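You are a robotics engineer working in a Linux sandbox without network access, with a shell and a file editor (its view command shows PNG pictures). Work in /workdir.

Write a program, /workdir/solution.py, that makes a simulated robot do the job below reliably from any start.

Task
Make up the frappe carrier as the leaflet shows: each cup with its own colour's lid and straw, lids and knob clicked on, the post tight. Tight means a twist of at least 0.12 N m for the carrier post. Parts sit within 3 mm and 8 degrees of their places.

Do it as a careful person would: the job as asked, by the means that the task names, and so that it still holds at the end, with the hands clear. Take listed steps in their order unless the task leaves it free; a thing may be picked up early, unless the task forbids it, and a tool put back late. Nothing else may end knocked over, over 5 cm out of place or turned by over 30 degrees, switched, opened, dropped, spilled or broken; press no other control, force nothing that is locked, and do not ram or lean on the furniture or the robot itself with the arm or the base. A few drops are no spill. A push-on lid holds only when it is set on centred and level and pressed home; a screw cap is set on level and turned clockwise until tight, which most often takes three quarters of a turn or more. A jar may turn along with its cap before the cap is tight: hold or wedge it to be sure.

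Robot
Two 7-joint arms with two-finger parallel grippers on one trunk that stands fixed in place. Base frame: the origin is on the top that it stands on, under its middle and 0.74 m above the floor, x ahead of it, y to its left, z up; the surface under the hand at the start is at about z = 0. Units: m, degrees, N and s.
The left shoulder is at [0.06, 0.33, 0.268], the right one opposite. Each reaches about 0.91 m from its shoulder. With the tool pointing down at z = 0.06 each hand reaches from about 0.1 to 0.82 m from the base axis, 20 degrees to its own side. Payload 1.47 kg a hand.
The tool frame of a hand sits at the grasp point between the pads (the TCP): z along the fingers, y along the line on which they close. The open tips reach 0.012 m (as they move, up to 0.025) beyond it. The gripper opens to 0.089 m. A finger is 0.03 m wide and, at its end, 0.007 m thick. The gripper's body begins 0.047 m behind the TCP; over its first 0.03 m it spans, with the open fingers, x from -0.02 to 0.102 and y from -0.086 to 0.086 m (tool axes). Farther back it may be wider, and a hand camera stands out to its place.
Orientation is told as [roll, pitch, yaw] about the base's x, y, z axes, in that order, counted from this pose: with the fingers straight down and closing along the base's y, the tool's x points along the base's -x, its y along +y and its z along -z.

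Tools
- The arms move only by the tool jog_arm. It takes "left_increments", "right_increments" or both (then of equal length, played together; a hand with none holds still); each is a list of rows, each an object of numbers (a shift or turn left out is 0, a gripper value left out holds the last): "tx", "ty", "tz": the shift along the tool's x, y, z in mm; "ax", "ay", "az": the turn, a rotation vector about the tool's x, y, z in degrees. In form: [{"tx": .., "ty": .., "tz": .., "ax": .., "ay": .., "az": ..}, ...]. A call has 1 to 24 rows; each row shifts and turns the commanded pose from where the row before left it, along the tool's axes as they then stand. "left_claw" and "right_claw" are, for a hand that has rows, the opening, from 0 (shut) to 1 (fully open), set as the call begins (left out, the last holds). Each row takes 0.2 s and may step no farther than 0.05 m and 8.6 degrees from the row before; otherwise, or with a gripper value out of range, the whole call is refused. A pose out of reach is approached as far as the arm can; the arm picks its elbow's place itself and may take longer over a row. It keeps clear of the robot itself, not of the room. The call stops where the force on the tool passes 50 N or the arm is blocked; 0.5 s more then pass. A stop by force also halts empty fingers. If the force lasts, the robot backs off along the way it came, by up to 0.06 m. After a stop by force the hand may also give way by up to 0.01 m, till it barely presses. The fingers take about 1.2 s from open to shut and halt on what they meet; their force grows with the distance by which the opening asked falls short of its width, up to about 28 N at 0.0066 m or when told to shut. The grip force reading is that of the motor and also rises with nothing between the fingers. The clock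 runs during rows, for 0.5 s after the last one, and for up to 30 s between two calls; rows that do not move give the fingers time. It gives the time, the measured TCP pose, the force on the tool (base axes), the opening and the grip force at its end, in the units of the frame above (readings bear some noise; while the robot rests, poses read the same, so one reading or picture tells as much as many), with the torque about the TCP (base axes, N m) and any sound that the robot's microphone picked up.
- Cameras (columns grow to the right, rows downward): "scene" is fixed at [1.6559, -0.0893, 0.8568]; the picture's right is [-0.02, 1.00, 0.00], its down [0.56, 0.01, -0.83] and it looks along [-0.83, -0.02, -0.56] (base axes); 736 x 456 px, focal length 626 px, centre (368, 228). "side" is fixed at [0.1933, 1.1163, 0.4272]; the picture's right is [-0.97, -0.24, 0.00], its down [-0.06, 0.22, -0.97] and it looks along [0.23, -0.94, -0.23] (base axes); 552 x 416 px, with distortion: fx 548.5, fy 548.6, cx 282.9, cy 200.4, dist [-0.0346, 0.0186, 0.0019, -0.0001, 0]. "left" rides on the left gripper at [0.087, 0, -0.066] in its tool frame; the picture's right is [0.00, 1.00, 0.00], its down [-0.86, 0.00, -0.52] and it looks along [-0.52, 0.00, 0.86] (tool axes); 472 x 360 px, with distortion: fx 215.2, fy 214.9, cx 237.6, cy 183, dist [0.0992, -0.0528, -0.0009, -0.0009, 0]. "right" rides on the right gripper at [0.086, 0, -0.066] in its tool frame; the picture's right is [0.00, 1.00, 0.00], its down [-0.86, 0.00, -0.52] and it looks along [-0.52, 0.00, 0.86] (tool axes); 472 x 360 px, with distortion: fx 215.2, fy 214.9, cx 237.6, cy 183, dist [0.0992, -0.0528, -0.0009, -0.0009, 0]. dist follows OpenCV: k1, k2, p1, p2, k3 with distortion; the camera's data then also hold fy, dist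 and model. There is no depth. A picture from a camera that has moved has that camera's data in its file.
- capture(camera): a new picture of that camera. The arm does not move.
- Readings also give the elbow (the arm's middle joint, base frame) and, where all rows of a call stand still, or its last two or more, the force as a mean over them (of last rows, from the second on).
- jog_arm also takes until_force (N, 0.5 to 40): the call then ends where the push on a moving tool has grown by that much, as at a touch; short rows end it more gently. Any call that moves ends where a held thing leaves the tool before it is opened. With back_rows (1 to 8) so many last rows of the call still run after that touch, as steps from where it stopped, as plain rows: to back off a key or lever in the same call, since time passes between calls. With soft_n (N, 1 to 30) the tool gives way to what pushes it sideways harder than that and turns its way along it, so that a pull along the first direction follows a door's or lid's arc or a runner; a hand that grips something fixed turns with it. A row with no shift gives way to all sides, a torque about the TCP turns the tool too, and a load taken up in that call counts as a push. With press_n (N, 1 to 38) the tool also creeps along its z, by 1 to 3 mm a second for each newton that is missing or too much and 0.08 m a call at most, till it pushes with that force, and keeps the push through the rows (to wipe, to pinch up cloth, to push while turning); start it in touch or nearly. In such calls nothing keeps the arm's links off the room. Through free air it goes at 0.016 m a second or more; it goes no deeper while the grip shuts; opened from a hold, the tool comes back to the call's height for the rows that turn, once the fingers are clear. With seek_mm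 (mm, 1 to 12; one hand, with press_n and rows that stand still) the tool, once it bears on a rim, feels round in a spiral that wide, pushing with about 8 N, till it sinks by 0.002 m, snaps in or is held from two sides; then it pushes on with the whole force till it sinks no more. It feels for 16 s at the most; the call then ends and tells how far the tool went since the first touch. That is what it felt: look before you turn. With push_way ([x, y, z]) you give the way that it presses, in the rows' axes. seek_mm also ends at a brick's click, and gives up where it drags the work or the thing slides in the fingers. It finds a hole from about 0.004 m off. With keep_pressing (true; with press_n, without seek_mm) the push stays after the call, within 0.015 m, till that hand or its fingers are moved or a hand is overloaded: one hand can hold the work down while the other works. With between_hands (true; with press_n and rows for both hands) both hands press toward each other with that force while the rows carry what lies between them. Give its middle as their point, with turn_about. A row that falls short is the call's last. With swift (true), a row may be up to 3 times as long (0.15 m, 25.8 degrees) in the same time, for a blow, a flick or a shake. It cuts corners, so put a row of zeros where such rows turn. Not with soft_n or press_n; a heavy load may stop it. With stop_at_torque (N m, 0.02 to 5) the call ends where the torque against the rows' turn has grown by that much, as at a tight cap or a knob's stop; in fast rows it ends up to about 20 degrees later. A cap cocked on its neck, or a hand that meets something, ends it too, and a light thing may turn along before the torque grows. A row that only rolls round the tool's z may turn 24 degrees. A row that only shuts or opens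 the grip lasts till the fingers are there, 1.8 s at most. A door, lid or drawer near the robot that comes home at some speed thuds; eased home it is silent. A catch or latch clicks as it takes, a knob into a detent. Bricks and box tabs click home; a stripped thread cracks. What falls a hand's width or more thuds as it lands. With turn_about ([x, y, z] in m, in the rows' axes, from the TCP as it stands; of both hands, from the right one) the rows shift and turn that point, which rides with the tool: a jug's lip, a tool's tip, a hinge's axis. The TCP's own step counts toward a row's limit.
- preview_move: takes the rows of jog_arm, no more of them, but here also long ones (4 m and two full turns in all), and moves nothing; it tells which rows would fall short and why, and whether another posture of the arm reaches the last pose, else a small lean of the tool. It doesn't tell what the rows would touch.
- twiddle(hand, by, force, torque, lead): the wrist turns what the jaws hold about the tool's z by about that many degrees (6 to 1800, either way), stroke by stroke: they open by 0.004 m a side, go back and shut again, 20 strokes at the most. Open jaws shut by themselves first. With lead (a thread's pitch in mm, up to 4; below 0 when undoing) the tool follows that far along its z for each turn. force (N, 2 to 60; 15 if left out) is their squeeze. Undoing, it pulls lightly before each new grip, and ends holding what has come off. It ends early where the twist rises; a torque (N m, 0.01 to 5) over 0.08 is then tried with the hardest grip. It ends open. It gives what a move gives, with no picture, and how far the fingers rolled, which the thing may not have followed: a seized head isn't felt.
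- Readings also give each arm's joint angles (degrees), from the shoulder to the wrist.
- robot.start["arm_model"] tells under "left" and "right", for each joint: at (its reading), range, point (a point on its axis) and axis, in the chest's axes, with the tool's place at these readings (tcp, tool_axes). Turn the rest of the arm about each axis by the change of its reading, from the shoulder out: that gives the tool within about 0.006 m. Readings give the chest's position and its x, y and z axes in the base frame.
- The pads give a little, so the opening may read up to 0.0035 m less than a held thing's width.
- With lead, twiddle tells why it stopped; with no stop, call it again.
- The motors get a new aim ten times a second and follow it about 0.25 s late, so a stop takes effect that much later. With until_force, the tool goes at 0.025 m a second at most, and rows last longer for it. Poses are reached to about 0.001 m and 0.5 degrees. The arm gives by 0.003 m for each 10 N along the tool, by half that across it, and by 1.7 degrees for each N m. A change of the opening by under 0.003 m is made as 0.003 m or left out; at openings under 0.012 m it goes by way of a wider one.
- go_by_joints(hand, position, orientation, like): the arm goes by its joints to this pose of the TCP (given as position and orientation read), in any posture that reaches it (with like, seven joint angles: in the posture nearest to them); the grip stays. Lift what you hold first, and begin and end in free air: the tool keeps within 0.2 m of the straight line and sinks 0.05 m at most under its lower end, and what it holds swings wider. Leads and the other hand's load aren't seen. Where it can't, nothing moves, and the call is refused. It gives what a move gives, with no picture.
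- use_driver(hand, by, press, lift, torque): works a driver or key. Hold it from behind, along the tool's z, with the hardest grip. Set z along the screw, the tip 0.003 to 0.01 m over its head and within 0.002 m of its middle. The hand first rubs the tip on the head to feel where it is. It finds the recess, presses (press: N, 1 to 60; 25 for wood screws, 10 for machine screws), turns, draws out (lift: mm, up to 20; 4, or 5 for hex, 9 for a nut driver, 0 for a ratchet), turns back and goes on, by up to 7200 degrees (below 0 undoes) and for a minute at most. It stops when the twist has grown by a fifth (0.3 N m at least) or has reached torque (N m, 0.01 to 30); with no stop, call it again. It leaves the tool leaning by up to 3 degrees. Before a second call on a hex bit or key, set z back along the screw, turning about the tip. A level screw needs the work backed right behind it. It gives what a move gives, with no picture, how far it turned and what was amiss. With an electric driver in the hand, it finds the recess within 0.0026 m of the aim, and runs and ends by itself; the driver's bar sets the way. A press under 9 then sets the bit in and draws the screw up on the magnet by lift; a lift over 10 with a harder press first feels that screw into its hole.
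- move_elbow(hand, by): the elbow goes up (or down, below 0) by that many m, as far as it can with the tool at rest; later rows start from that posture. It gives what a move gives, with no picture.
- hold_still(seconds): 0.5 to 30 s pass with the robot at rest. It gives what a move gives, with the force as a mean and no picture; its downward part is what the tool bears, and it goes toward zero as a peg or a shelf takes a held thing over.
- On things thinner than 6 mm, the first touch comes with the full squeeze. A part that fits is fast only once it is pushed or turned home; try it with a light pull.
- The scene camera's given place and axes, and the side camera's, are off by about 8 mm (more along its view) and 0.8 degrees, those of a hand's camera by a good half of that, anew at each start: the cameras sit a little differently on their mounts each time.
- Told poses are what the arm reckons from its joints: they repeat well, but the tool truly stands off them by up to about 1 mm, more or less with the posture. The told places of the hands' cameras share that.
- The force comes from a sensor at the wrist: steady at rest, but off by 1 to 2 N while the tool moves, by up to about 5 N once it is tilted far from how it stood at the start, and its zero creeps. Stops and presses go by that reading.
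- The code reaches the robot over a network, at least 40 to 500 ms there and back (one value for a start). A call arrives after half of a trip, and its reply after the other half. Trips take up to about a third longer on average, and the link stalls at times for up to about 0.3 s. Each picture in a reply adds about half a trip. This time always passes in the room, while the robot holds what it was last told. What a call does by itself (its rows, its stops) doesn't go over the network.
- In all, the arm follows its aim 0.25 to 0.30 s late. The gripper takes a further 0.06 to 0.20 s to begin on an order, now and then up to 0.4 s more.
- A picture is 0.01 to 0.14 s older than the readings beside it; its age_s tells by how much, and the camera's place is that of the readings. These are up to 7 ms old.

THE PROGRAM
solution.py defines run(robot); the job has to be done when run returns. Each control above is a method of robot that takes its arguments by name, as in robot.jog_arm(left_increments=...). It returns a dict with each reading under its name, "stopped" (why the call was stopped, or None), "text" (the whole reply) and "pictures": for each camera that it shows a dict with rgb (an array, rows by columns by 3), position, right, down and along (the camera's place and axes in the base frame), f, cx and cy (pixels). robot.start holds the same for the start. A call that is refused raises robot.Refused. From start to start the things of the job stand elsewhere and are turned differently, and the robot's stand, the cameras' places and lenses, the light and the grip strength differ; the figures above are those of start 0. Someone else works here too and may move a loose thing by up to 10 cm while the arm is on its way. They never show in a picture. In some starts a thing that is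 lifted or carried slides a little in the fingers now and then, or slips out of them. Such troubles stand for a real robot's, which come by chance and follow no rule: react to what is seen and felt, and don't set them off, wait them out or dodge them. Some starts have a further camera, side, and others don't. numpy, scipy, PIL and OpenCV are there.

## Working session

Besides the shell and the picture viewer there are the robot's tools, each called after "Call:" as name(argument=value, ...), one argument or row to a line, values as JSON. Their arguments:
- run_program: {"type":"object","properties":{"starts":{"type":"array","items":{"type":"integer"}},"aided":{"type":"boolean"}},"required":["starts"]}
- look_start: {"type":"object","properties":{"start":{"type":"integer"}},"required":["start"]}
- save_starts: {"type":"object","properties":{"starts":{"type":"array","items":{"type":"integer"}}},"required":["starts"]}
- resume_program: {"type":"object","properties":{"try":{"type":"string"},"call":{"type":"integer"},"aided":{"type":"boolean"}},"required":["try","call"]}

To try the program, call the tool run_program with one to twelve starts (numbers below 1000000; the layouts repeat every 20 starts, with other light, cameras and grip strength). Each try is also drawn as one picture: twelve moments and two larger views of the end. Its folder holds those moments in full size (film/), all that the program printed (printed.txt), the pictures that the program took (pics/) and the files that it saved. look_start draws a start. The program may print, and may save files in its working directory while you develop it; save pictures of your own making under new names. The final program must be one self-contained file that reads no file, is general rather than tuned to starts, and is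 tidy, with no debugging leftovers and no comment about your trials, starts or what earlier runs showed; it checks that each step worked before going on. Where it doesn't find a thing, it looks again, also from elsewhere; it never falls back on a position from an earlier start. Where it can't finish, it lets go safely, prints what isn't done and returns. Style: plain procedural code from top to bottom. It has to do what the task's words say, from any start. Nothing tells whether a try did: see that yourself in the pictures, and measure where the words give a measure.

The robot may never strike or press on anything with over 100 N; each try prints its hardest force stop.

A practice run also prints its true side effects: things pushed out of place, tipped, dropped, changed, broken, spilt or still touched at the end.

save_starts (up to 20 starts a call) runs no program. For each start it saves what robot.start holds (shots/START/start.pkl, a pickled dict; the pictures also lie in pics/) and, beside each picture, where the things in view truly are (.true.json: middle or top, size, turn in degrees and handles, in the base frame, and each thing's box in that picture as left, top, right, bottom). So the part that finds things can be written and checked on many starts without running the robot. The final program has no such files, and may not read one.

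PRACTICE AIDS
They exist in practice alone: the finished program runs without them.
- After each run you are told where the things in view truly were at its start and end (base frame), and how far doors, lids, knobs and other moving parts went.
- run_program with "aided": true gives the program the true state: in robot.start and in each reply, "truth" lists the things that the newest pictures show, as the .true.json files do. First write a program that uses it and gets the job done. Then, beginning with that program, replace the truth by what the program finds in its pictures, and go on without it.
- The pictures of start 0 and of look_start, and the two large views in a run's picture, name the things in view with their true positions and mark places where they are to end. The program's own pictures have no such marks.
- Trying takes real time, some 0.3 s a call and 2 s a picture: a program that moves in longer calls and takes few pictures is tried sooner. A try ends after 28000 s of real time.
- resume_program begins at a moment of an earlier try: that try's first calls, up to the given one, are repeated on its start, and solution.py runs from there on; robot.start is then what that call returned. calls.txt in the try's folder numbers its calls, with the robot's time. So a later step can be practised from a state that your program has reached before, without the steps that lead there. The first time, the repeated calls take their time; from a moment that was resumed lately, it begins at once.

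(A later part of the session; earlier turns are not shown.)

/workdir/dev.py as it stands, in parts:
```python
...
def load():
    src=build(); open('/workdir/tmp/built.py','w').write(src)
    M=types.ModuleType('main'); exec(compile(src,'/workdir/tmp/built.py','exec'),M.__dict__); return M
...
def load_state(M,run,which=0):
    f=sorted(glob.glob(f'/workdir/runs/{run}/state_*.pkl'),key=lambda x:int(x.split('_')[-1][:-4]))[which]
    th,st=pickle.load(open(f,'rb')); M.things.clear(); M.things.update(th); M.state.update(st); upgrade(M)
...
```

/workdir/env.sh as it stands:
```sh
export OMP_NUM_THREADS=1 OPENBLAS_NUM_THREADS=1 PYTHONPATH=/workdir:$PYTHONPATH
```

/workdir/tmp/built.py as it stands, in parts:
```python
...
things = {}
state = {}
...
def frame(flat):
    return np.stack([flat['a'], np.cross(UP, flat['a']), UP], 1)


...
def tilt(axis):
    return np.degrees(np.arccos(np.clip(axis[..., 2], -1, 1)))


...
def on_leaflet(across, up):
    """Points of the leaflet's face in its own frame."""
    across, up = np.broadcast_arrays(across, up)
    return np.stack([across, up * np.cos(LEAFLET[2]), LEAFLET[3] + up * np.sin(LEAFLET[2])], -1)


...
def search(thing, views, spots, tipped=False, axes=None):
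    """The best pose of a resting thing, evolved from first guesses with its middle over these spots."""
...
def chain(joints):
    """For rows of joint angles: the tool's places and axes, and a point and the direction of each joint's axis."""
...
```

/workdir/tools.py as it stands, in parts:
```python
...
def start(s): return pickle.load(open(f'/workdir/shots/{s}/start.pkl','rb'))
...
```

```bash
cd /workdir; W=170 ./K 015_start50 473 630 | grep -v "m_carrier\|REVIEW\|^[0-9]* grip " | cut -c1-150; echo; W=170 ./K 015_start51 417 568 | grep -v "m_carrier\|REVIEW\|^[0-9]* grip " | cut -c1-150
```

```text
473 PRINT red lid: the red lid slipped out of the fingers
474 > hold_still {'seconds': 1} [0.446,-0.185,0.212] [-0.3,-0.1,104.8] gap 0.0 F [-0.4,-0.1,-1.3] 
483 has_moved pot 1 (v110,v111,v112)
483 = has_moved False pot 1 p [0.469 -0.225 0.016] tilt 0.1 ERR [-2.2 -2.9 0.2] tt 0 
491 = study True red lid p [0.485 -0.226 0.067] tilt 179.1 m 0.84/0.9 v115
491 = plan ([0.485,-0.239,0.075],..,0.060,0.074) red lid p [0.485 -0.226 0.067] tilt 179.1
496 = locate True red lid p [0.485 -0.226 0.067] tilt 179.3 m 0.75/1.0 v116 
501 = m_grip 0.566 red lid p [0.484 -0.226 0.067] tilt 177.7 held [-3.1 -0.1 13.8] -136.8 m 0.57/0.3 v117 
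501 = grip None red lid p [0.484 -0.226 0.067] tilt 177.7 held [-3.1 -0.1 13.8] -136.8 
501 = take ([0.619,-0.321,0.079],[0.401,0.746,0.529],0) red lid p [0.484 -0.226 0.067] tilt 177.7 held [-3.1 -0.1 13.8] -136.8
501 set_down red lid ([0.619,-0.321,0.079],[0.401,0.746,0.529],0)
507 = m_grip 0.653 red lid p [0.618 -0.322 0.102] tilt 56.3 held [-4.8 -0.1 14.] -135.3 m 0.65/1.0 v118 
511 = plan ([0.624,-0.313,0.043],..,0.025,0.039) red lid p [0.624 -0.313 0.008] tilt 0.0 
514 = locate False red lid p [0.616 -0.255 0.008] tilt 0.0 m 0.59/1.0 v119 
514 = plan ([0.616,-0.255,0.044],..,0.025,0.039) red lid p [0.616 -0.255 0.008] tilt 0.0 
516 = locate False red lid p [0.616 -0.257 0.008] tilt 0.0 m 0.47/1.0 v120 
523 = study True red lid p [0.625 -0.262 0.030] tilt 179.5 m 0.86/1.0 v123
523 = plan ([0.630,-0.275,0.040],..,0.060,0.074) red lid p [0.625 -0.262 0.030] tilt 179.5
525 = locate True red lid p [0.625 -0.263 0.030] tilt 179.4 m 0.89/1.0 v124 
530 = m_grip 0.856 red lid p [0.624 -0.263 0.028] tilt 175.8 held [-5.5 -0.7 17.3] 114.9 m 0.86/1.0 v125 
530 = grip None red lid p [0.624 -0.263 0.028] tilt 175.8 held [-5.5 -0.7 17.3] 114.9 
530 = take ([0.628,-0.264,0.079],[-0.348,-0.773,0.529],0) red lid p [0.624 -0.263 0.028] tilt 175.8 held [-5.5 -0.7 17.3] 114.9
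530 set_down red lid ([0.628,-0.264,0.079],[-0.348,-0.773,0.529],0)
535 = m_grip 0.847 red lid p [0.628 -0.265 0.102] tilt 57.8 held [-5. -0.4 19.] 114.7 m 0.85/1.0 v126 
539 = plan ([0.624,-0.273,0.043],..,0.025,0.039) red lid p [0.624 -0.273 0.008] tilt 0.0 
550 = study True red lid p [0.624 -0.321 0.030] tilt 179.0 m 0.89/1.0 v130
550 = locate False red lid p [0.624 -0.321 0.030] tilt 179.0 m 0.89/1.0 v130
550 = plan ([0.624,-0.335,0.039],..,0.060,0.074) red lid p [0.624 -0.321 0.030] tilt 179.0
553 = locate True red lid p [0.624 -0.322 0.030] tilt 179.0 m 0.89/1.0 v131 
558 = m_grip 0.853 red lid p [0.623 -0.321 0.030] tilt 179.0 held [-4.6 -0.6 17.2] 110.0 m 0.85/1.0 v132 
558 = grip None red lid p [0.623 -0.321 0.030] tilt 179.0 held [-4.6 -0.6 17.2] 110.0 
558 = take ([0.629,-0.304,0.079],[-0.401,-0.746,0.529],0) red lid p [0.623 -0.321 0.030] tilt 179.0 held [-4.6 -0.6 17.2] 110.0
558 set_down red lid ([0.629,-0.304,0.079],[-0.401,-0.746,0.529],0)
563 = m_grip 0.825 red lid p [0.628 -0.307 0.104] tilt 58.2 held [-5.1 -0. 19.] 110.4 m 0.83/1.0 v133 
567 = plan ([0.624,-0.312,0.043],..,0.025,0.039) red lid p [0.624 -0.312 0.008] tilt 0.0 
569 = locate False red lid p [0.597 -0.366 0.008] tilt 0.0 m 0.58/0.7 v134 
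569 = plan ([0.597,-0.366,0.044],..,0.025,0.039) red lid p [0.597 -0.366 0.008] tilt 0.0 
571 = locate False red lid p [0.598 -0.366 0.008] tilt 0.0 m 0.54/1.0 v135 
571 = plan ([0.598,-0.366,0.044],..,0.025,0.039) red lid p [0.598 -0.366 0.008] tilt 0.0 
573 = locate False red lid p [0.598 -0.365 0.008] tilt 0.0 m 0.53/1.0 v136 
573 = plan ([0.598,-0.365,0.044],..,0.025,0.039) red lid p [0.598 -0.365 0.008] tilt 0.0 
575 = locate False red lid p [0.595 -0.362 0.008] tilt 0.0 m 0.58/1.0 v137 
575 = plan ([0.595,-0.362,0.044],..,0.025,0.039) red lid p [0.595 -0.362 0.008] tilt 0.0 
577 = locate False red lid p [0.596 -0.364 0.008] tilt 0.0 m 0.57/1.0 v138 
584 = study True red lid p [0.604 -0.360 0.030] tilt 180.0 m 0.86/1.0 v141
584 = plan ([0.612,-0.347,0.035],..,0.060,0.074) red lid p [0.604 -0.360 0.030] tilt 180.0
588 = locate True red lid p [0.604 -0.360 0.030] tilt 180.0 m 0.90/1.0 v142 
593 = m_grip 0.839 red lid p [0.604 -0.360 0.03] tilt 179.9 held [3.1 0.2 16.1] 119.8 m 0.84/1.0 v143 
593 = grip None red lid p [0.604 -0.360 0.03] tilt 179.9 held [3.1 0.2 16.1] 119.8 
593 = take ([0.599,-0.361,0.079],[0.454,0.715,0.529],0) red lid p [0.604 -0.360 0.03] tilt 179.9 held [3.1 0.2 16.1] 119.8
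593 set_down red lid ([0.599,-0.361,0.079],[0.454,0.715,0.529],0)
598 = m_grip 0.775 red lid p [0.598 -0.361 0.104] tilt 58.5 held [3. 0.1 15.4] 120.1 m 0.78/1.0 v144 
602 = plan ([0.604,-0.353,0.043],..,0.025,0.039) red lid p [0.604 -0.353 0.008] tilt 0.0 
604 = locate False red lid p [0.638 -0.316 0.007] tilt 0.0 m 0.57/1.0 v145 
604 = plan ([0.638,-0.316,0.043],..,0.025,0.039) red lid p [0.638 -0.316 0.007] tilt 0.0 
606 = locate False red lid p [0.634 -0.317 0.007] tilt 0.0 m 0.38/1.0 v146 
613 = study True red lid p [0.644 -0.317 0.030] tilt 179.9 m 0.87/1.0 v149
613 = plan ([0.646,-0.301,0.035],..,0.060,0.074) red lid p [0.644 -0.317 0.030] tilt 179.9
616 = locate True red lid p [0.645 -0.316 0.030] tilt 179.9 m 0.90/1.0 v150 
621 = m_grip 0.838 red lid p [0.644 -0.316 0.030] tilt 179.8 held [4.5 0.3 15.5] 119.4 m 0.84/1.0 v151 
621 = grip None red lid p [0.644 -0.316 0.030] tilt 179.8 held [4.5 0.3 15.5] 119.4 
621 = take ([0.619,-0.321,0.079],[0.401,0.746,0.529],0) red lid p [0.644 -0.316 0.030] tilt 179.8 held [4.5 0.3 15.5] 119.4
621 set_down red lid ([0.619,-0.321,0.079],[0.401,0.746,0.529],0)
626 = m_grip 0.850 red lid p [0.619 -0.321 0.104] tilt 58.4 held [4.3 0.4 14.5] 119.7 m 0.85/1.0 v152 
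630 FAILED red lid
630 bring yellow lid

417 PRINT yellow lid: the yellow lid slipped out of the fingers
418 > hold_still {'seconds': 1} [0.557,-0.179,0.180] [-0.1,0.5,179.9] gap 0.0 F [-0.2,-0.5,-0.4] 
433 = study True yellow lid p [0.649 -0.208 0.029] tilt 177.5 m 0.87/1.0 v102
433 = plan ([0.652,-0.223,0.033],..,0.060,0.074) yellow lid p [0.649 -0.208 0.029] tilt 177.5
437 = locate True yellow lid p [0.650 -0.208 0.029] tilt 177.5 m 0.89/1.0 v103 
442 = m_grip 0.883 yellow lid p [0.650 -0.208 0.030] tilt 177.5 held [5.2 0.2 15.4] 120.4 m 0.88/1.0 v104 
442 = grip None yellow lid p [0.650 -0.208 0.030] tilt 177.5 held [5.2 0.2 15.4] 120.4 
442 = take ([0.634,-0.335,0.079],[0.419,0.736,0.529],0) yellow lid p [0.650 -0.208 0.030] tilt 177.5 held [5.2 0.2 15.4] 120.4
442 set_down yellow lid ([0.634,-0.335,0.079],[0.419,0.736,0.529],0)
447 = m_grip 0.786 yellow lid p [0.634 -0.335 0.105] tilt 58.4 held [4.7 0.7 14.9] 120.6 m 0.79/1.0 v105 
451 = plan ([0.639,-0.326,0.043],..,0.025,0.039) yellow lid p [0.639 -0.326 0.008] tilt 0.0 
454 = locate False yellow lid p [0.655 -0.284 0.008] tilt 0.0 m 0.63/1.0 v106 
454 = plan ([0.655,-0.284,0.044],..,0.025,0.039) yellow lid p [0.655 -0.284 0.008] tilt 0.0 
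456 = locate False yellow lid p [0.655 -0.286 0.008] tilt 0.0 m 0.60/1.0 v107 
456 = plan ([0.655,-0.286,0.044],..,0.025,0.039) yellow lid p [0.655 -0.286 0.008] tilt 0.0 
458 = locate False yellow lid p [0.654 -0.287 0.008] tilt 0.0 m 0.45/1.0 v108 
458 = plan ([0.654,-0.287,0.044],..,0.025,0.039) yellow lid p [0.654 -0.287 0.008] tilt 0.0 
460 = locate False yellow lid p [0.656 -0.286 0.008] tilt 0.0 m 0.60/1.0 v109 
460 = plan ([0.656,-0.286,0.044],..,0.025,0.039) yellow lid p [0.656 -0.286 0.008] tilt 0.0 
462 = locate False yellow lid p [0.655 -0.287 0.008] tilt 0.0 m 0.54/1.0 v110 
462 = plan ([0.655,-0.287,0.044],..,0.025,0.039) yellow lid p [0.655 -0.287 0.008] tilt 0.0 
464 = locate False yellow lid p [0.655 -0.286 0.008] tilt 0.0 m 0.61/1.0 v111 
464 PRINT yellow lid: the yellow lid can't be made out
465 > hold_still {'seconds': 1} [0.655,-0.287,0.103] [-0.1,0.0,178.6] gap 0.038 F [0.0,-0.5,-0.4] 
467 = plan ([0.655,-0.286,0.044],..,0.025,0.039) yellow lid p [0.655 -0.286 0.008] tilt 0.0 
469 = locate False yellow lid p [0.654 -0.287 0.008] tilt 0.0 m 0.44/1.0 v112 
476 = study True yellow lid p [0.662 -0.284 0.029] tilt 178.4 m 0.89/1.0 v115
476 = plan ([0.661,-0.299,0.034],..,0.060,0.074) yellow lid p [0.662 -0.284 0.029] tilt 178.4
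479 = locate True yellow lid p [0.663 -0.284 0.029] tilt 178.4 m 0.90/1.0 v116 
484 = m_grip 0.888 yellow lid p [0.663 -0.285 0.030] tilt 166.1 held [4.4 -0.2 14.4] 133.8 m 0.89/1.0 v117 
484 = grip None yellow lid p [0.663 -0.285 0.030] tilt 166.1 held [4.4 -0.2 14.4] 133.8 
484 = take ([0.655,-0.295,0.079],[0.370,0.763,0.529],0) yellow lid p [0.663 -0.285 0.030] tilt 166.1 held [4.4 -0.2 14.4] 133.8
484 set_down yellow lid ([0.655,-0.295,0.079],[0.370,0.763,0.529],0)
488 = m_grip 0.876 yellow lid p [0.659 -0.286 0.055] tilt 179.7 held [4.2 0.1 15.] 133.8 m 0.88/1.0 v118 
499 = study True yellow lid p [0.659 -0.291 0.029] tilt 179.3 m 0.88/1.0 v121
499 = plan ([0.660,-0.306,0.033],..,0.060,0.074) yellow lid p [0.659 -0.291 0.029] tilt 179.3
502 = locate True yellow lid p [0.661 -0.291 0.029] tilt 179.3 m 0.90/1.0 v122 
507 = m_grip 0.841 yellow lid p [0.661 -0.291 0.030] tilt 179.1 held [5. 0.2 14.9] 120.4 m 0.84/1.0 v123 
507 = grip None yellow lid p [0.661 -0.291 0.030] tilt 179.1 held [5. 0.2 14.9] 120.4 
507 = take ([0.634,-0.335,0.079],[0.419,0.736,0.529],0) yellow lid p [0.661 -0.291 0.030] tilt 179.1 held [5. 0.2 14.9] 120.4
507 set_down yellow lid ([0.634,-0.335,0.079],[0.419,0.736,0.529],0)
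510 PRINT yellow lid: the yellow lid slipped out of the fingers
511 > hold_still {'seconds': 1} [0.636,-0.333,0.099] [-35.9,-53.3,106.3] gap 0.0 F [-0.3,-0.9,-0.5] 
526 = study True yellow lid p [0.662 -0.300 0.029] tilt 179.7 m 0.88/1.0 v129
526 = plan ([0.66,-0.315,0.033],..,0.060,0.074) yellow lid p [0.662 -0.300 0.029] tilt 179.7
530 = locate True yellow lid p [0.664 -0.300 0.029] tilt 179.7 m 0.88/1.0 v130 
535 = m_grip 0.881 yellow lid p [0.663 -0.301 0.03] tilt 165.9 held [4.5 -0. 14.4] 133.5 m 0.88/1.0 v131 
535 = grip None yellow lid p [0.663 -0.301 0.03] tilt 165.9 held [4.5 -0. 14.4] 133.5 
535 = take ([0.634,-0.335,0.079],[0.419,0.736,0.529],0) yellow lid p [0.663 -0.301 0.03] tilt 165.9 held [4.5 -0. 14.4] 133.5
535 set_down yellow lid ([0.634,-0.335,0.079],[0.419,0.736,0.529],0)
539 = m_grip 0.861 yellow lid p [0.639 -0.326 0.055] tilt 179.8 held [4.3 -0.1 14.3] 133.6 m 0.86/1.0 v132 
551 = study True yellow lid p [0.638 -0.331 0.029] tilt 179.6 m 0.87/1.0 v135
551 = plan ([0.640,-0.346,0.033],..,0.060,0.074) yellow lid p [0.638 -0.331 0.029] tilt 179.6
554 = locate True yellow lid p [0.639 -0.331 0.029] tilt 179.6 m 0.89/1.0 v136 
559 = m_grip 0.878 yellow lid p [0.639 -0.331 0.029] tilt 179.2 held [4.6 0. 15.] 120.7 m 0.88/1.0 v137 
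559 = grip None yellow lid p [0.639 -0.331 0.029] tilt 179.2 held [4.6 0. 15.] 120.7 
559 = take ([0.634,-0.335,0.079],[0.419,0.736,0.529],0) yellow lid p [0.639 -0.331 0.029] tilt 179.2 held [4.6 0. 15.] 120.7
559 set_down yellow lid ([0.634,-0.335,0.079],[0.419,0.736,0.529],0)
564 = m_grip 0.781 yellow lid p [0.633 -0.334 0.103] tilt 58.5 held [5.5 0.4 15.2] 121.3 m 0.78/1.0 v138 
568 FAILED yellow lid
568 bring green lid
568 = plan ([0.657,-0.490,0.042],..,0.025,0.039) green lid p [0.657 -0.490 0.006] tilt 0.0 
```

```bash
cd /workdir; cat > tmp/lf.py <<'E'
import re,glob,sys
for f in sorted(glob.glob('/workdir/runs/01[2-9]_start*/log.txt')+glob.glob('/workdir/runs/02*_start*/log.txt')):
    if len(sys.argv)>1 and not any(a in f for a in sys.argv[1:]): continue
    L=open(f).read().split('\n')
    for i,l in enumerate(L):
        if re.search(r' set_down \w+ lid \(',l):
            name=re.search(r'set_down (\w+ lid)',l).group(1)
            g=[x for x in L[i:i+40] if '= measure_grip' in x][:1]
            rel=[x for x in L[i:i+40] if "'claw'" in x][:1]
            j=next((k for k in range(i+5,len(L)) if '= measure_grip' in L[k] and name in L[k] and k>i+25),None)
            if not g: continue
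            m=re.search(r'p \[(.*?)\] tilt ([\d.]+) held \[(.*?)\] (\S+)',g[0])
            m2=re.search(r'p \[(.*?)\] tilt ([\d.]+)',L[j]) if j else None
            r=re.search(r'\] (\[.*?\]) gap',rel[0]) if rel else None
            print(f.split('/')[-2],l.split()[0],name,'rel',m.group(1).split()[2],m.group(2),'hold',m.group(4),r and r.group(1),'->',m2 and m2.group(2))
E
python3 tmp/lf.py; W=200 ./L 015_start41 154 166 | cut -c1-200
```

```text
012_start23 349 green lid rel 0.0331 0.3 hold -19.2 None -> 0.3
012_start24 396 green lid rel 0.0319 0.1 hold -20.2 None -> 0.3
012_start25 531 green lid rel 0.033 0.7 hold -19.6 None -> 0.2
012_start26 453 yellow lid rel 0.032 0.1 hold -19.6 None -> None
012_start26 489 green lid rel 0.0329 0.3 hold -30.7 None -> None
012_start27 430 green lid rel 0.0333 0.3 hold -19.4 None -> 0.0
012_start33 633 blue lid rel 0.0328 0.5 hold -19.8 None -> 0.3
014_start14 726 red lid rel 0.0564 179.8 hold 179.7 None -> 179.0
014_start14 750 red lid rel 0.1048 58.1 hold 120.1 None -> 179.1
014_start14 776 red lid rel 0.1041 58.0 hold 110.5 None -> 179.4
014_start14 802 red lid rel 0.105 57.9 hold 120.2 None -> 179.7
014_start14 830 red lid rel 0.105 58.2 hold 119.8 None -> None
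014_start19 930 green lid rel 0.1039 57.8 hold -110.1 None -> None
014_start28 740 green lid rel 0.0313 0.3 hold -29.3 None -> 0.2
015_start43 481 green lid rel 0.0332 0.1 hold -20.3 None -> 1.1
015_start44 517 green lid rel 0.0326 0.5 hold -19.7 None -> 0.2
015_start45 585 green lid rel 0.0321 0.8 hold -20.7 None -> 0.4
015_start46 332 yellow lid rel 0.0328 0.8 hold -20.4 None -> 0.2
015_start47 485 green lid rel 0.0326 0.8 hold -20.6 None -> 0.3
015_start49 564 blue lid rel 0.0316 0.6 hold -20.7 None -> 0.1
015_start50 501 red lid rel 0.1022 56.3 hold -135.3 None -> 175.8
015_start50 530 red lid rel 0.1023 57.8 hold 114.7 None -> 179.0
015_start50 558 red lid rel 0.104 58.2 hold 110.4 None -> 179.9
015_start50 593 red lid rel 0.1041 58.5 hold 120.1 None -> 179.8
015_start50 621 red lid rel 0.1041 58.4 hold 119.7 None -> None
015_start51 442 yellow lid rel 0.1053 58.4 hold 120.6 None -> 166.1
015_start51 484 yellow lid rel 0.0556 179.7 hold 133.8 None -> 179.1
015_start51 535 yellow lid rel 0.0552 179.8 hold 133.6 None -> 179.2
015_start51 559 yellow lid rel 0.1032 58.5 hold 121.3 None -> None
015_start53 679 blue lid rel 0.0322 1.2 hold -21.2 None -> 10.2
015_start55 414 green lid rel 0.0325 0.2 hold -19.5 None -> 0.2
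 154 502.0 = locate True milk pot 3 p [ 0.3491 -0.1869 0.0083] tilt 0.0 ERR [1.1 0.1 0.3] tt 0 m 0.74/1.0 v36 
 154 502.0 grip milk pot 3 [0.3491,-0.1869,0.0501]
 155 502.0 > j 1 [0.3497,-0.187,0.1049] [0.2,0.0,176.8] gap 0.0488 F [-0.1,0.4,0.0] 
 156 505.3 > j 9 {'uf': 5} [0.3489,-0.1875,0.0618] [-0.3,0.0,177.3] gap 0.0488 F [0.3,0.8,0.1] 
 157 508.0 > j 4 {'uf': 5} [0.3487,-0.1864,0.0502] [0.2,0.0,176.7] gap 0.0488 F [0.2,0.6,-0.2] 
 158 509.8 > j 1 {'claw': 0.0} [0.3487,-0.1865,0.0504] [0.2,0.0,176.7] gap 0.0348 F [-0.1,0.4,0.6] 
 159 511.5 = measure_grip 0.6781 milk pot 3 p [ 0.3486 -0.187 0.0085] tilt 0.5 held [-0.1 0.4 41.9] -0.5 ERR [ 0.7 -0. 0.5] tt 0 m 0.68/1.0 v37 
 159 511.5 = grip None milk pot 3 p [ 0.3486 -0.187 0.0085] tilt 0.5 held [-0.1 0.4 41.9] -0.5 ERR [ 0.7 -0. 0.5] tt 0 
 159 511.5 = take None milk pot 3 p [ 0.3486 -0.187 0.0085] tilt 0.5 held [-0.1 0.4 41.9] -0.5 ERR [ 0.7 -0. 0.5] tt 0 cpu 3.5
 159 511.5 put_in milk pot 3
 159 511.5 line_up milk pot 3
 160 511.5 > j 1 [0.3486,-0.1868,0.0734] [0.2,0.0,176.7] gap 0.0348 F [0.3,0.9,-0.3] 
 161 515.2 > j 11 [0.4741,-0.2207,0.1083] [0.0,0.6,165.3] gap 0.0348 F [0.3,0.5,-0.1] 
 162 518.4 > j 5 {'uf': 5} [0.4741,-0.2208,0.0834] [0.0,0.5,164.9] gap 0.0348 F [0.2,0.7,-0.1] 
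 163 520.4 = measure_grip 0.7255 milk pot 3 p [ 0.4742 -0.2213 0.0408] tilt 0.2 held [-0.1 0.5 42.6] -0.6 ERR [ 0.2 -0.4 -0.2] tt 1 m 0.73/1.0 v38 
 163 520.4 = measure_carrier False m 0.32/0.4 v38 c [ 0.4345 -0.1032] 135.12 
 163 520.4 = line_up False milk pot 3 p [ 0.4742 -0.2213 0.0408] tilt 0.2 held [-0.1 0.5 42.6] -0.6 ERR [ 0.2 -0.4 -0.2] tt 1 cpu 3.6
 163 520.4 = put_in False milk pot 3 p [ 0.4742 -0.2213 0.0408] tilt 0.2 held [-0.1 0.5 42.6] -0.6 ERR [ 0.2 -0.4 -0.2] tt 1 cpu 3.6
 163 520.4 set_down milk pot 3 None
 164 520.4 > j 1 [0.4733,-0.2209,0.0932] [0.0,0.5,164.8] gap 0.0348 F [0.4,0.7,-0.4] 
 165 526.1 > j 16 [0.6467,-0.2913,0.0992] [0.3,0.4,180.0] gap 0.0348 F [0.2,0.6,-0.4] 
 166 530.3 > j 5 {'uf': 5} [0.6457,-0.2909,0.0755] [0.3,0.3,180.0] gap 0.0348 F [0.1,0.5,-0.5] 
```

```bash
cd /workdir; . ./env.sh; python3 - <<'E'
import cv2,numpy as np
a=cv2.imread('runs/015_start41/v038.jpg')
cv2.imwrite('tmp/o.png',a)
E
grep -h "= measure_carrier" runs/015_start*/log.txt | sed -e 's/.* m \([0-9.]*\)\/\([0-9.]*\).*/\1 \2/' | awk '$2>=0.1{b=int($1*20)/20; c[b]++} END{for(k in c) print k,c[k]}' | sort -n | tr '\n' ';'; echo; grep -c "measure_carrier False" runs/01[245]_start*/log.txt | grep -v ":0"
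```

```text
0.15 1;0.2 2;0.25 2;0.3 24;0.35 6;0.4 4;0.5 8;0.55 9;0.6 21;0.65 56;0.7 105;0.75 109;0.8 105;0.85 110;0.9 11;
runs/012_start26/log.txt:2
runs/014_start12/log.txt:4
runs/014_start17/log.txt:1
runs/014_start19/log.txt:4
runs/014_start29/log.txt:1
runs/014_start31/log.txt:1
runs/015_start41/log.txt:9
runs/015_start43/log.txt:1
runs/015_start47/log.txt:1
```

View /workdir/tmp/o.png

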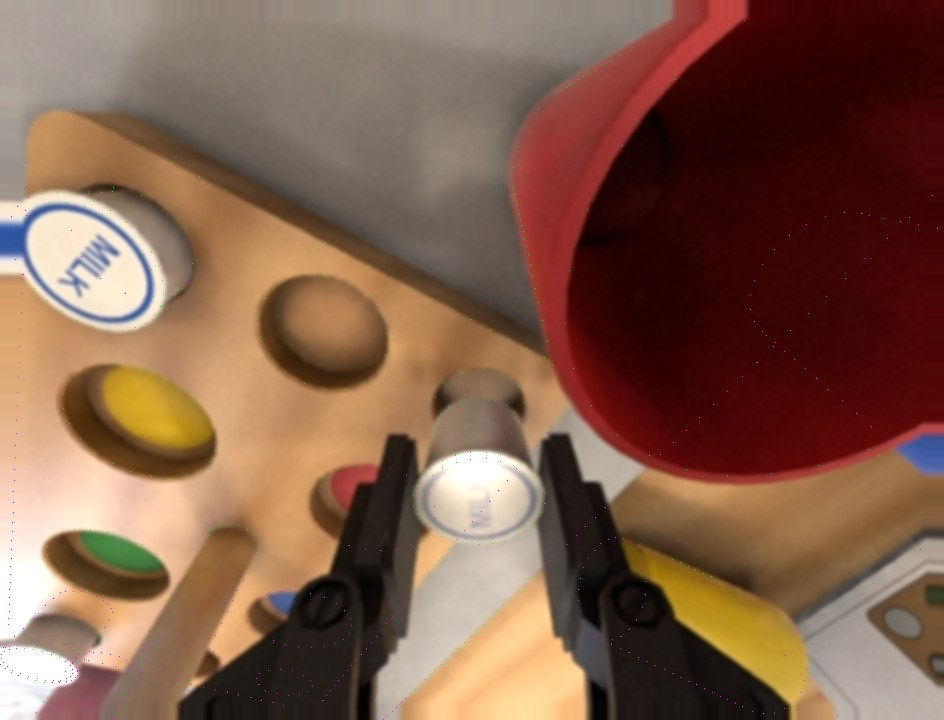

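```bash
cd /workdir; awk '$1>=498 && $1<=511' runs/015_start49/log.txt | grep -v "= find\|= adopt" | sed -e 's/  */ /g; s/, /,/g' | cut -c1-220; echo; awk '$1>=742 && $1<=766' runs/015_start43/log.txt | grep -v "= find\|= adopt" | sed -e 's/  */ /g; s/, /,/g' | cut -c1-220; grep -h leaflet runs/015_start49/log.txt runs/015_start43/log.txt | head
```

```text
 498 1397.8 = locate True green lid p [ 0.8506 -0.2729 0.0057] tilt 12.0 m 0.77/0.9 v120 
 498 1397.8 grip green lid [0.8505,-0.2729,0.0453]
 499 1397.8 > jog_arm 1 [0.851,-0.2736,0.1001] [0.3,32.6,-146.0] gap 0.0389 F [-0.6,0.1,-0.3] q [-15,61,29,62,-8,34,-35] 
 500 1400.3 > jog_arm 9 {'until_force': 5} [0.8502,-0.272,0.0575] [0.0,33.1,-146.1] gap 0.0392 F [-0.4,0.1,-0.2] q [-15,66,28,62,-8,30,-36] 
 501 1402.9 > jog_arm 5 {'until_force': 5} [0.8504,-0.2731,0.0457] [-0.1,33.1,-145.7] gap 0.0392 F [-0.4,0.5,2.0] q [-15,67,29,61,-8,29,-37] 
 502 1405.5 > jog_arm 1 {'right_claw': 0.0} [0.8508,-0.2736,0.0465] [-0.2,33.2,-145.8] gap 0.026 F [0.0,0.1,2.9] q [-15,67,29,61,-8,29,-37] 
 503 1407.1 = measure_grip 0.5902 green lid p [ 0.851 -0.2727 0.0056] tilt 11.6 held [-21.9 -0.6 34.6] -44.8 m 0.59/0.7 v121 
 503 1407.1 = grip None green lid p [ 0.851 -0.2727 0.0056] tilt 11.6 held [-21.9 -0.6 34.6] -44.8 
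 503 1407.1 = take ([0.6442,-0.2924,0.008],[0.0,0.0,1.0],0) green lid p [ 0.851 -0.2727 0.0056] tilt 11.6 held [-21.9 -0.6 34.6] -44.8 cpu 10.5
 503 1407.1 set_down green lid ([0.6442,-0.2924,0.008],[0.0,0.0,1.0],0)
 504 1407.1 > jog_arm 2 [0.8507,-0.2725,0.0762] [-0.1,33.1,-145.7] gap 0.026 F [-0.6,0.2,-0.4] q [-16,64,29,62,-8,32,-36] 
 505 1412.6 > jog_arm 17 [0.6452,-0.3011,0.1005] [0.6,44.3,-90.1] gap 0.026 F [-0.3,0.0,0.0] q [-59,62,65,95,-12,56,-92] STOP stopped in row 17 (right hand): the arm was blocked (upper arm on something outside); the comm
 505 1416.7 PRINT green lid: the arm was stopped: stopped in row 17 (right hand): the arm was blocked (upper arm on something outside); the commanded pose is now the measured one
 505 1416.7 recover
 506 1416.7 > hold_still {'seconds': 1} [0.6452,-0.3008,0.1012] [0.7,44.2,-90.0] gap 0.026 F [0.1,0.2,-0.3] q [-59,62,65,95,-12,56,-92] 
 507 1418.4 > jog_arm 4 [0.6453,-0.301,0.1405] [0.6,44.3,-90.1] gap 0.026 F [-0.1,-0.1,-0.4] q [-60,59,68,94,-10,60,-90] 
 507 1420.0 = recover None 
 507 1420.0 put_in green lid
 507 1420.0 line_up green lid
 507 1420.0 = line_up False green lid p [ 0.6451 -0.2925 0.1005] tilt 0.6 held [-21.9 -0.6 34.6] -44.8 
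 507 1420.0 = put_in False green lid p [ 0.6451 -0.2925 0.1005] tilt 0.6 held [-21.9 -0.6 34.6] -44.8 
 507 1420.0 set_down green lid
 509 1420.0 INJECT green lid
 510 1420.0 > jog_arm 1 {'right_claw': 0} [0.6448,-0.2967,0.0817] [-6.9,12.6,-163.0] gap 0.0 F [-0.6,0.1,-0.2] q [-31,31,35,110,-12,34,-11] 
 510 1428.0 PRINT green lid: the green lid slipped out of the fingers
 510 1428.0 recover
 511 1428.0 > hold_still {'seconds': 1} [0.6448,-0.2967,0.0817] [-6.9,12.6,-163.0] gap 0.0 F [-0.4,0.0,-0.3] q [-31,31,35,110,-12,34,-11] 

 742 2038.8 > jog_arm 16 {'right_claw': 1.0} [0.4956,-0.0586,0.2162] [0.1,0.1,-150.0] gap 0.0887 F [-0.6,-0.6,-0.7] q [54,10,-23,108,4,63,-1] 
 743 2045.5 = look_at v174 
 743 2045.5 = measure_carrier True m 0.73/0.2 v174 c [ 0.471 -0.1377] 135.03 
 743 2045.5 = measure_seat 0.5852 green straw p [ 0.4714 -0.0735 0.0189] tilt 0.2 ERR [ 1.2 -0.5 -1.1] true tilt 0 m 0.59/0.4 v174 cpu 2.1
 743 2045.5 = sits True green straw p [ 0.4714 -0.0735 0.0189] tilt 0.2 ERR [ 1.2 -0.5 -1.1] true tilt 0 cpu 4.4
 743 2045.5 = put_in True green straw p [ 0.4714 -0.0735 0.0189] tilt 0.2 ERR [ 1.2 -0.5 -1.1] true tilt 0 cpu 8.9
 743 2045.5 give_up
 743 2045.5 = give_up None 
 743 2045.5 = bring None green straw p [ 0.4714 -0.0735 0.0189] tilt 0.2 ERR [ 1.2 -0.5 -1.1] true tilt 0 cpu 49.7
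 743 2045.5 CHECKPOINT 743 green straw
 743 2045.5 bring blue cup
 743 2045.5 take blue cup
 743 2045.5 study blue cup
 743 2045.5 look_at [0.4089,-0.1376,0.1079] 0.2000
 744 2045.5 > jog_arm 1 [0.4958,-0.0595,0.2343] [0.1,0.1,-150.0] gap 0.0887 F [-0.7,-0.6,-1.0] q [54,9,-23,106,4,66,-1] 
 745 2049.6 > jog_arm 7 {'right_claw': 1.0} [0.3993,-0.1417,0.2143] [-0.1,14.7,-149.9] gap 0.0887 F [-1.0,-0.6,-1.0] q [52,-27,-23,148,-15,44,10] 
 746 2051.8 = look_at v175 
 746 2051.8 look_at [0.4089,-0.1376,0.1079] 0.2000
 747 2051.8 > jog_arm 1 [0.4,-0.1419,0.2189] [-0.1,14.8,-149.9] gap 0.0887 F [-0.8,-0.6,-1.0] q [52,-28,-22,147,-15,44,10] 
 748 2053.8 > jog_arm 18 {'right_claw': 1.0} [0.3929,-0.1289,0.2136] [-0.1,0.0,-30.2] gap 0.0887 F [-0.7,-0.5,-0.8] q [81,-21,-46,134,-17,62,-104] 
 749 2058.2 > move_elbow {'by': 0.01} [0.3928,-0.1289,0.2134] [-0.1,0.0,-30.2] gap 0.0887 F [-0.7,-0.5,-0.8] q [70,-18,-36,134,-12,61,-109] 
 750 2059.5 = look_at v176 
 750 2059.5 look_at [0.4089,-0.1376,0.1079] 0.2000
 751 2059.5 > jog_arm 16 {'right_claw': 1.0} [0.4022,-0.1594,0.2342] [0.0,0.1,-158.1] gap 0.0887 F [-0.8,-0.3,-1.0] q [46,-18,-18,133,-6,64,10] 
 752 2064.5 > jog_arm 16 {'right_claw': 1.0} [0.4091,-0.1862,0.2645] [-0.3,-0.1,90.4] gap 0.0887 F [-0.8,-0.6,-1.0] q [29,-19,-6,130,-2,69,114] 
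 753 2068.5 = look_at v177 
 753 2068.5 = study True blue cup p [ 0.4055 -0.135 0.1291] tilt 178.6 ERR [-0.4 0.6 13.1] true tilt 0 m 0.63/0.8 v177 cpu 6.1
 753 2068.5 = plan ([0.4018,-0.1329,0.0978],..,0.0680,0.0820) blue cup p [ 0.4055 -0.135 0.1291] tilt 178.6 ERR [-0.4 0.6 13.1] true tilt 0 cpu 11.1
 754 2068.5 > jog_arm 16 {'right_claw': 0.92} [0.401,-0.1601,0.2189] [22.2,13.1,-144.5] gap 0.082 F [-1.0,-0.8,-0.6] q [46,-25,-8,147,-35,51,26] 
 755 2088.9 > jog_arm 15 {'right_claw': 0.92} [0.3951,-0.1397,0.1571] [26.3,-38.2,-64.1] gap 0.082 F [-1.3,-0.2,-1.0] q [53,-15,-5,153,-66,50,-28] 
 756 2092.7 = locate True blue cup p [ 0.4068 -0.1349 0.1291] tilt 178.6 ERR [ 0.9 0.7 13.1] true tilt 0 m 0.51/1.0 v178 
 756 2092.7 grip blue cup [0.4031,-0.1327,0.0977]
 757 2092.7 > jog_arm 1 [0.3961,-0.1388,0.1536] [26.3,-38.2,-63.5] gap 0.082 F [-1.2,-0.3,-0.7] q [53,-14,-5,153,-67,49,-28] 
 758 2095.4 > jog_arm 10 {'until_force': 5} [0.3999,-0.1356,0.1092] [27.2,-38.0,-64.1] gap 0.082 F [-1.3,-0.3,-0.8] q [52,-5,-5,152,-75,45,-17] 
 759 2098.2 > jog_arm 5 {'until_force': 5} [0.4028,-0.1321,0.0981] [26.8,-38.4,-64.4] gap 0.082 F [-1.1,-0.3,-0.8] q [52,-2,-5,151,-76,45,-15] 
 760 2100.1 > jog_arm 1 {'right_claw': 0.0} [0.4019,-0.1322,0.1005] [26.0,-38.3,-63.6] gap 0.0673 F [-3.5,-2.3,5.9] q [52,-3,-5,151,-75,45,-16] 
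 761 2105.9 = measure_grip 0.5702 blue cup p [ 0.4068 -0.1336 0.128 ] tilt 177.5 held [-19.8 11.9 -15.8] -141.3 ERR [ 1.3 0.8 11.1] true tilt 2 m 0.57/0.9 v179 
 761 2105.9 = grip None blue cup p [ 0.4068 -0.1336 0.128 ] tilt 177.5 held [-19.8 11.9 -15.8] -141.3 ERR [ 1.3 0.8 11.1] true tilt 2 
 761 2105.9 = take ([0.6636,-0.4116,0.031],[-0.4439,0.895,0.0436],87.5000) blue cup p [ 0.4068 -0.1336 0.128 ] tilt 177.5 held [-19.8 11.9 -15.8] -141.3 ERR [ 1.3 0.8 11.1] true tilt 2 cpu 20.4
 761 2105.9 set_down blue cup ([0.6636,-0.4116,0.031],[-0.4439,0.895,0.0436],87.5000)
 762 2105.9 > jog_arm 7 [0.4019,-0.1337,0.2458] [26.6,-38.1,-64.2] gap 0.0595 F [-1.2,-0.4,-1.4] q [56,-24,-5,147,-56,60,-43] 
 763 2112.3 > jog_arm 16 [0.4413,-0.3167,0.1221] [6.5,3.5,-70.4] gap 0.0595 F [-0.6,-0.8,-1.2] q [65,-24,-67,148,-27,40,-90] 
 764 2116.4 > jog_arm 16 [0.6457,-0.3942,0.099] [-17.3,43.3,-95.5] gap 0.0595 F [0.4,-0.5,-1.8] q [134,-69,-126,59,-9,91,-97] STOP stopped in row 15 (right hand): the arm was blocked (forearm on something outside); the c
 764 2120.1 PRINT blue cup: the arm was stopped: stopped in row 15 (right hand): the arm was blocked (forearm on something outside); the commanded pose is now the measured one
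 764 2120.1 recover
 765 2120.1 > hold_still {'seconds': 1} [0.6456,-0.394,0.0991] [-17.3,43.3,-95.5] gap 0.0595 F [0.3,-0.5,-1.8] q [134,-69,-126,59,-9,91,-97] 
 766 2121.9 > jog_arm 5 [0.6453,-0.3937,0.1389] [-18.0,43.3,-95.9] gap 0.0595 F [0.2,-0.4,-2.1] q [134,-67,-124,56,-9,96,-94] 
 766 2123.8 = recover None 
 766 2123.8 put_in blue cup
 766 2123.8 line_up blue cup
 766 2123.8 = line_up False blue cup p [ 0.6592 -0.4174 0.1336] tilt 91.6 held [-19.8 11.9 -15.8] -141.3 ERR [ 228.8 -237.2 65.2] true tilt 2 
 766 2123.8 = put_in False blue cup p [ 0.6592 -0.4174 0.1336] tilt 91.6 held [-19.8 11.9 -15.8] -141.3 ERR [ 228.8 -237.2 65.2] true tilt 2 
 766 2123.8 set_down blue cup
  32   91.7    leaflet 0.58 ([0.4114, -0.5004, -0.0],[-0.4841, 0.875, -0.0])
  31   89.7    leaflet 0.65 ([0.4464, -0.4696, -0.0],[-0.7821, 0.6232, -0.0])
```

```bash
cd /workdir; . ./env.sh; cat > tmp/el.py <<'E'
import re,glob,sys
from dev import *
M=load()
class R: pass
rows=[]
for d in sorted(glob.glob('/workdir/runs/01[2-9]_start*')+glob.glob('/workdir/runs/02*_start*')):
    if len(sys.argv)>1 and not any(a in d for a in sys.argv[1:]): continue
    run=d.split('/')[-1]
    try: load_state(M,run,0)
    except Exception as e: continue
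    r=R(); r.start=pickle.load(open(sorted(glob.glob('/workdir/shots/*/start.pkl'))[0],'rb')); M.state['robot']=r; M.state['hand']='right'
    L=M.things['leaflet']; g=np.mgrid[-0.21:0.21:15j,0:0.297:10j].reshape(2,-1)
    P=L['p']+M.on_leaflet(g[0],g[1])@M.frame(L).T
    for l in open(d+'/log.txt'):
        m=re.search(r'> (\w+) +(\d*) .*?\[(.*?)\] \[(.*?)\] gap.* q \[(.*?)\](.*)',l)
        if not m: continue
        q=np.array(eval(m.group(5)),float); pos=np.array(eval(m.group(3))); o=eval(m.group(4))
        pl,turn,pts,ax=M.chain(q[None])
        if np.linalg.norm(pl[0]-pos)>0.04: continue
        J=pts[0]; seg=np.vstack([J[a]+(J[b]-J[a])*np.linspace(0,1,10)[:,None] for a,b in((1,3),(3,5))])
        dist=np.linalg.norm(seg[:,None]-P,axis=2).min()
        rows.append((dist,run,l.split()[0],m.group(1),m.group(2),round(float(M.tilt(-turn[0][:,2]))),q.astype(int).tolist(),pos.round(2).tolist(),m.group(6)[:60]))
rows.sort(); print(len(rows))
seen=set()
for r in rows[:400]:
    k=(r[1],int(r[2])//15)
    if k in seen: continue
    seen.add(k); print('%.3f'%r[0],*r[1:])
    if len(seen)>32: break
E
python3 tmp/el.py
```

```text
19409
0.015 012_start21 160 jog_arm 9 45 [-52, 101, 92, 84, -58, 77, -75] [0.64, -0.21, 0.05]   
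0.024 012_start25 537 jog_arm 12 19 [113, -85, -93, 114, -102, 73, 49] [0.64, -0.33, 0.05]   STOP stopped in row 10 (right hand): the force on the tool
0.027 012_start25 544 jog_arm 4 1 [125, -83, -92, 96, -84, 87, 40] [0.64, -0.33, 0.04]   
0.035 012_start25 482 jog_arm 17 11 [91, -94, -77, 138, -91, 94, -50] [0.49, -0.36, 0.1]   
0.041 012_start25 476 jog_arm 10 21 [120, -84, -74, 151, -94, 93, -90] [0.4, -0.14, 0.12]   
0.042 012_start22 369 jog_arm 15 1 [-22, 86, 161, 106, -46, 152, 91] [0.31, -0.23, 0.42]   
0.047 014_start14 774 jog_arm 4 69 [-36, 63, 26, 76, 35, 85, -134] [0.61, -0.3, 0.04]   
0.050 015_start49 501 jog_arm 5 34 [-15, 67, 29, 61, -8, 29, -37] [0.85, -0.27, 0.05]   
0.051 015_start43 764 jog_arm 16 46 [134, -69, -126, 59, -9, 91, -97] [0.65, -0.39, 0.1]   STOP stopped in row 15 (right hand): the arm was blocked (
0.051 015_start43 765 hold_still  46 [134, -69, -126, 59, -9, 91, -97] [0.65, -0.39, 0.1]   
0.053 012_start25 411 jog_arm 4 20 [119, -79, -85, 104, -64, 107, 44] [0.51, -0.32, 0.11]   
0.053 014_start30 56 jog_arm 17 1 [88, -81, -34, 167, -33, 92, -84] [0.19, -0.21, 0.19]   
0.054 014_start14 748 jog_arm 5 60 [-34, 64, 23, 68, 27, 88, -133] [0.62, -0.35, 0.04]   
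0.054 012_start26 337 jog_arm 5 32 [-10, 66, 12, 49, 18, 80, 31] [0.72, -0.27, 0.04]   
0.054 012_start25 447 jog_arm 5 21 [125, -76, -93, 75, -64, 108, 34] [0.6, -0.44, 0.11]   
0.057 012_start25 496 jog_arm 9 1 [119, -80, -74, 126, -73, 96, 142] [0.47, -0.2, 0.15]   STOP stopped in row 9 (right hand): the force on the tool 
0.057 014_start14 799 jog_arm 9 60 [-36, 53, 16, 84, 42, 77, -134] [0.63, -0.37, 0.05]   
0.058 014_start14 828 jog_arm 4 60 [-33, 64, 25, 70, 31, 80, -128] [0.65, -0.33, 0.04]   
0.059 012_start25 450 jog_arm 1 20 [126, -75, -92, 74, -64, 109, 34] [0.6, -0.44, 0.12]   
0.060 014_start29 449 jog_arm 16 32 [0, 77, -4, 23, 4, 112, -1] [0.64, -0.33, 0.05]   
0.060 014_start29 450 jog_arm 1 32 [0, 77, -4, 23, 4, 112, -1] [0.64, -0.33, 0.05]   
0.060 012_start21 149 jog_arm 14 29 [-48, 89, 94, 87, -63, 81, -65] [0.64, -0.2, 0.1]   
0.061 012_start25 387 jog_arm 3 11 [134, -79, -85, 103, -76, 103, 14] [0.55, -0.22, 0.1]   
0.062 014_start17 513 jog_arm 13 60 [-24, 70, 27, 53, 20, 99, -129] [0.63, -0.28, 0.06]   STOP stopped in row 13 (right hand): the force on the tool
0.062 012_start25 398 jog_arm 1 20 [131, -76, -90, 84, -66, 109, 31] [0.58, -0.34, 0.11]   
0.062 015_start49 191 jog_arm 17 40 [65, -52, -73, 170, -16, 49, -75] [0.24, -0.19, 0.1]   
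0.064 014_start30 622 jog_arm 17 0 [-105, 102, 139, 149, -51, 124, -54] [0.27, -0.4, 0.23]   
0.064 012_start25 565 jog_arm 9 0 [138, -78, -106, 59, -71, 83, 18] [0.73, -0.45, 0.06]   
0.066 015_start49 553 jog_arm 10 15 [-21, 54, 24, 60, -9, 59, -49] [0.78, -0.39, 0.13]   
0.066 015_start49 562 jog_arm 4 9 [-1, 65, -2, 51, -6, 58, 50] [0.79, -0.38, 0.03]   
0.066 012_start25 519 jog_arm 12 1 [136, -80, -79, 109, -76, 97, 67] [0.53, -0.14, 0.15]   STOP stopped in row 10 (right hand): the force on the tool
0.066 015_start51 557 jog_arm 4 60 [-32, 61, 18, 73, 37, 81, -132] [0.64, -0.35, 0.03]   
0.067 014_start42 588 jog_arm 4 32 [0, 67, -11, 46, 40, 83, 28] [0.73, -0.27, 0.04]   
```

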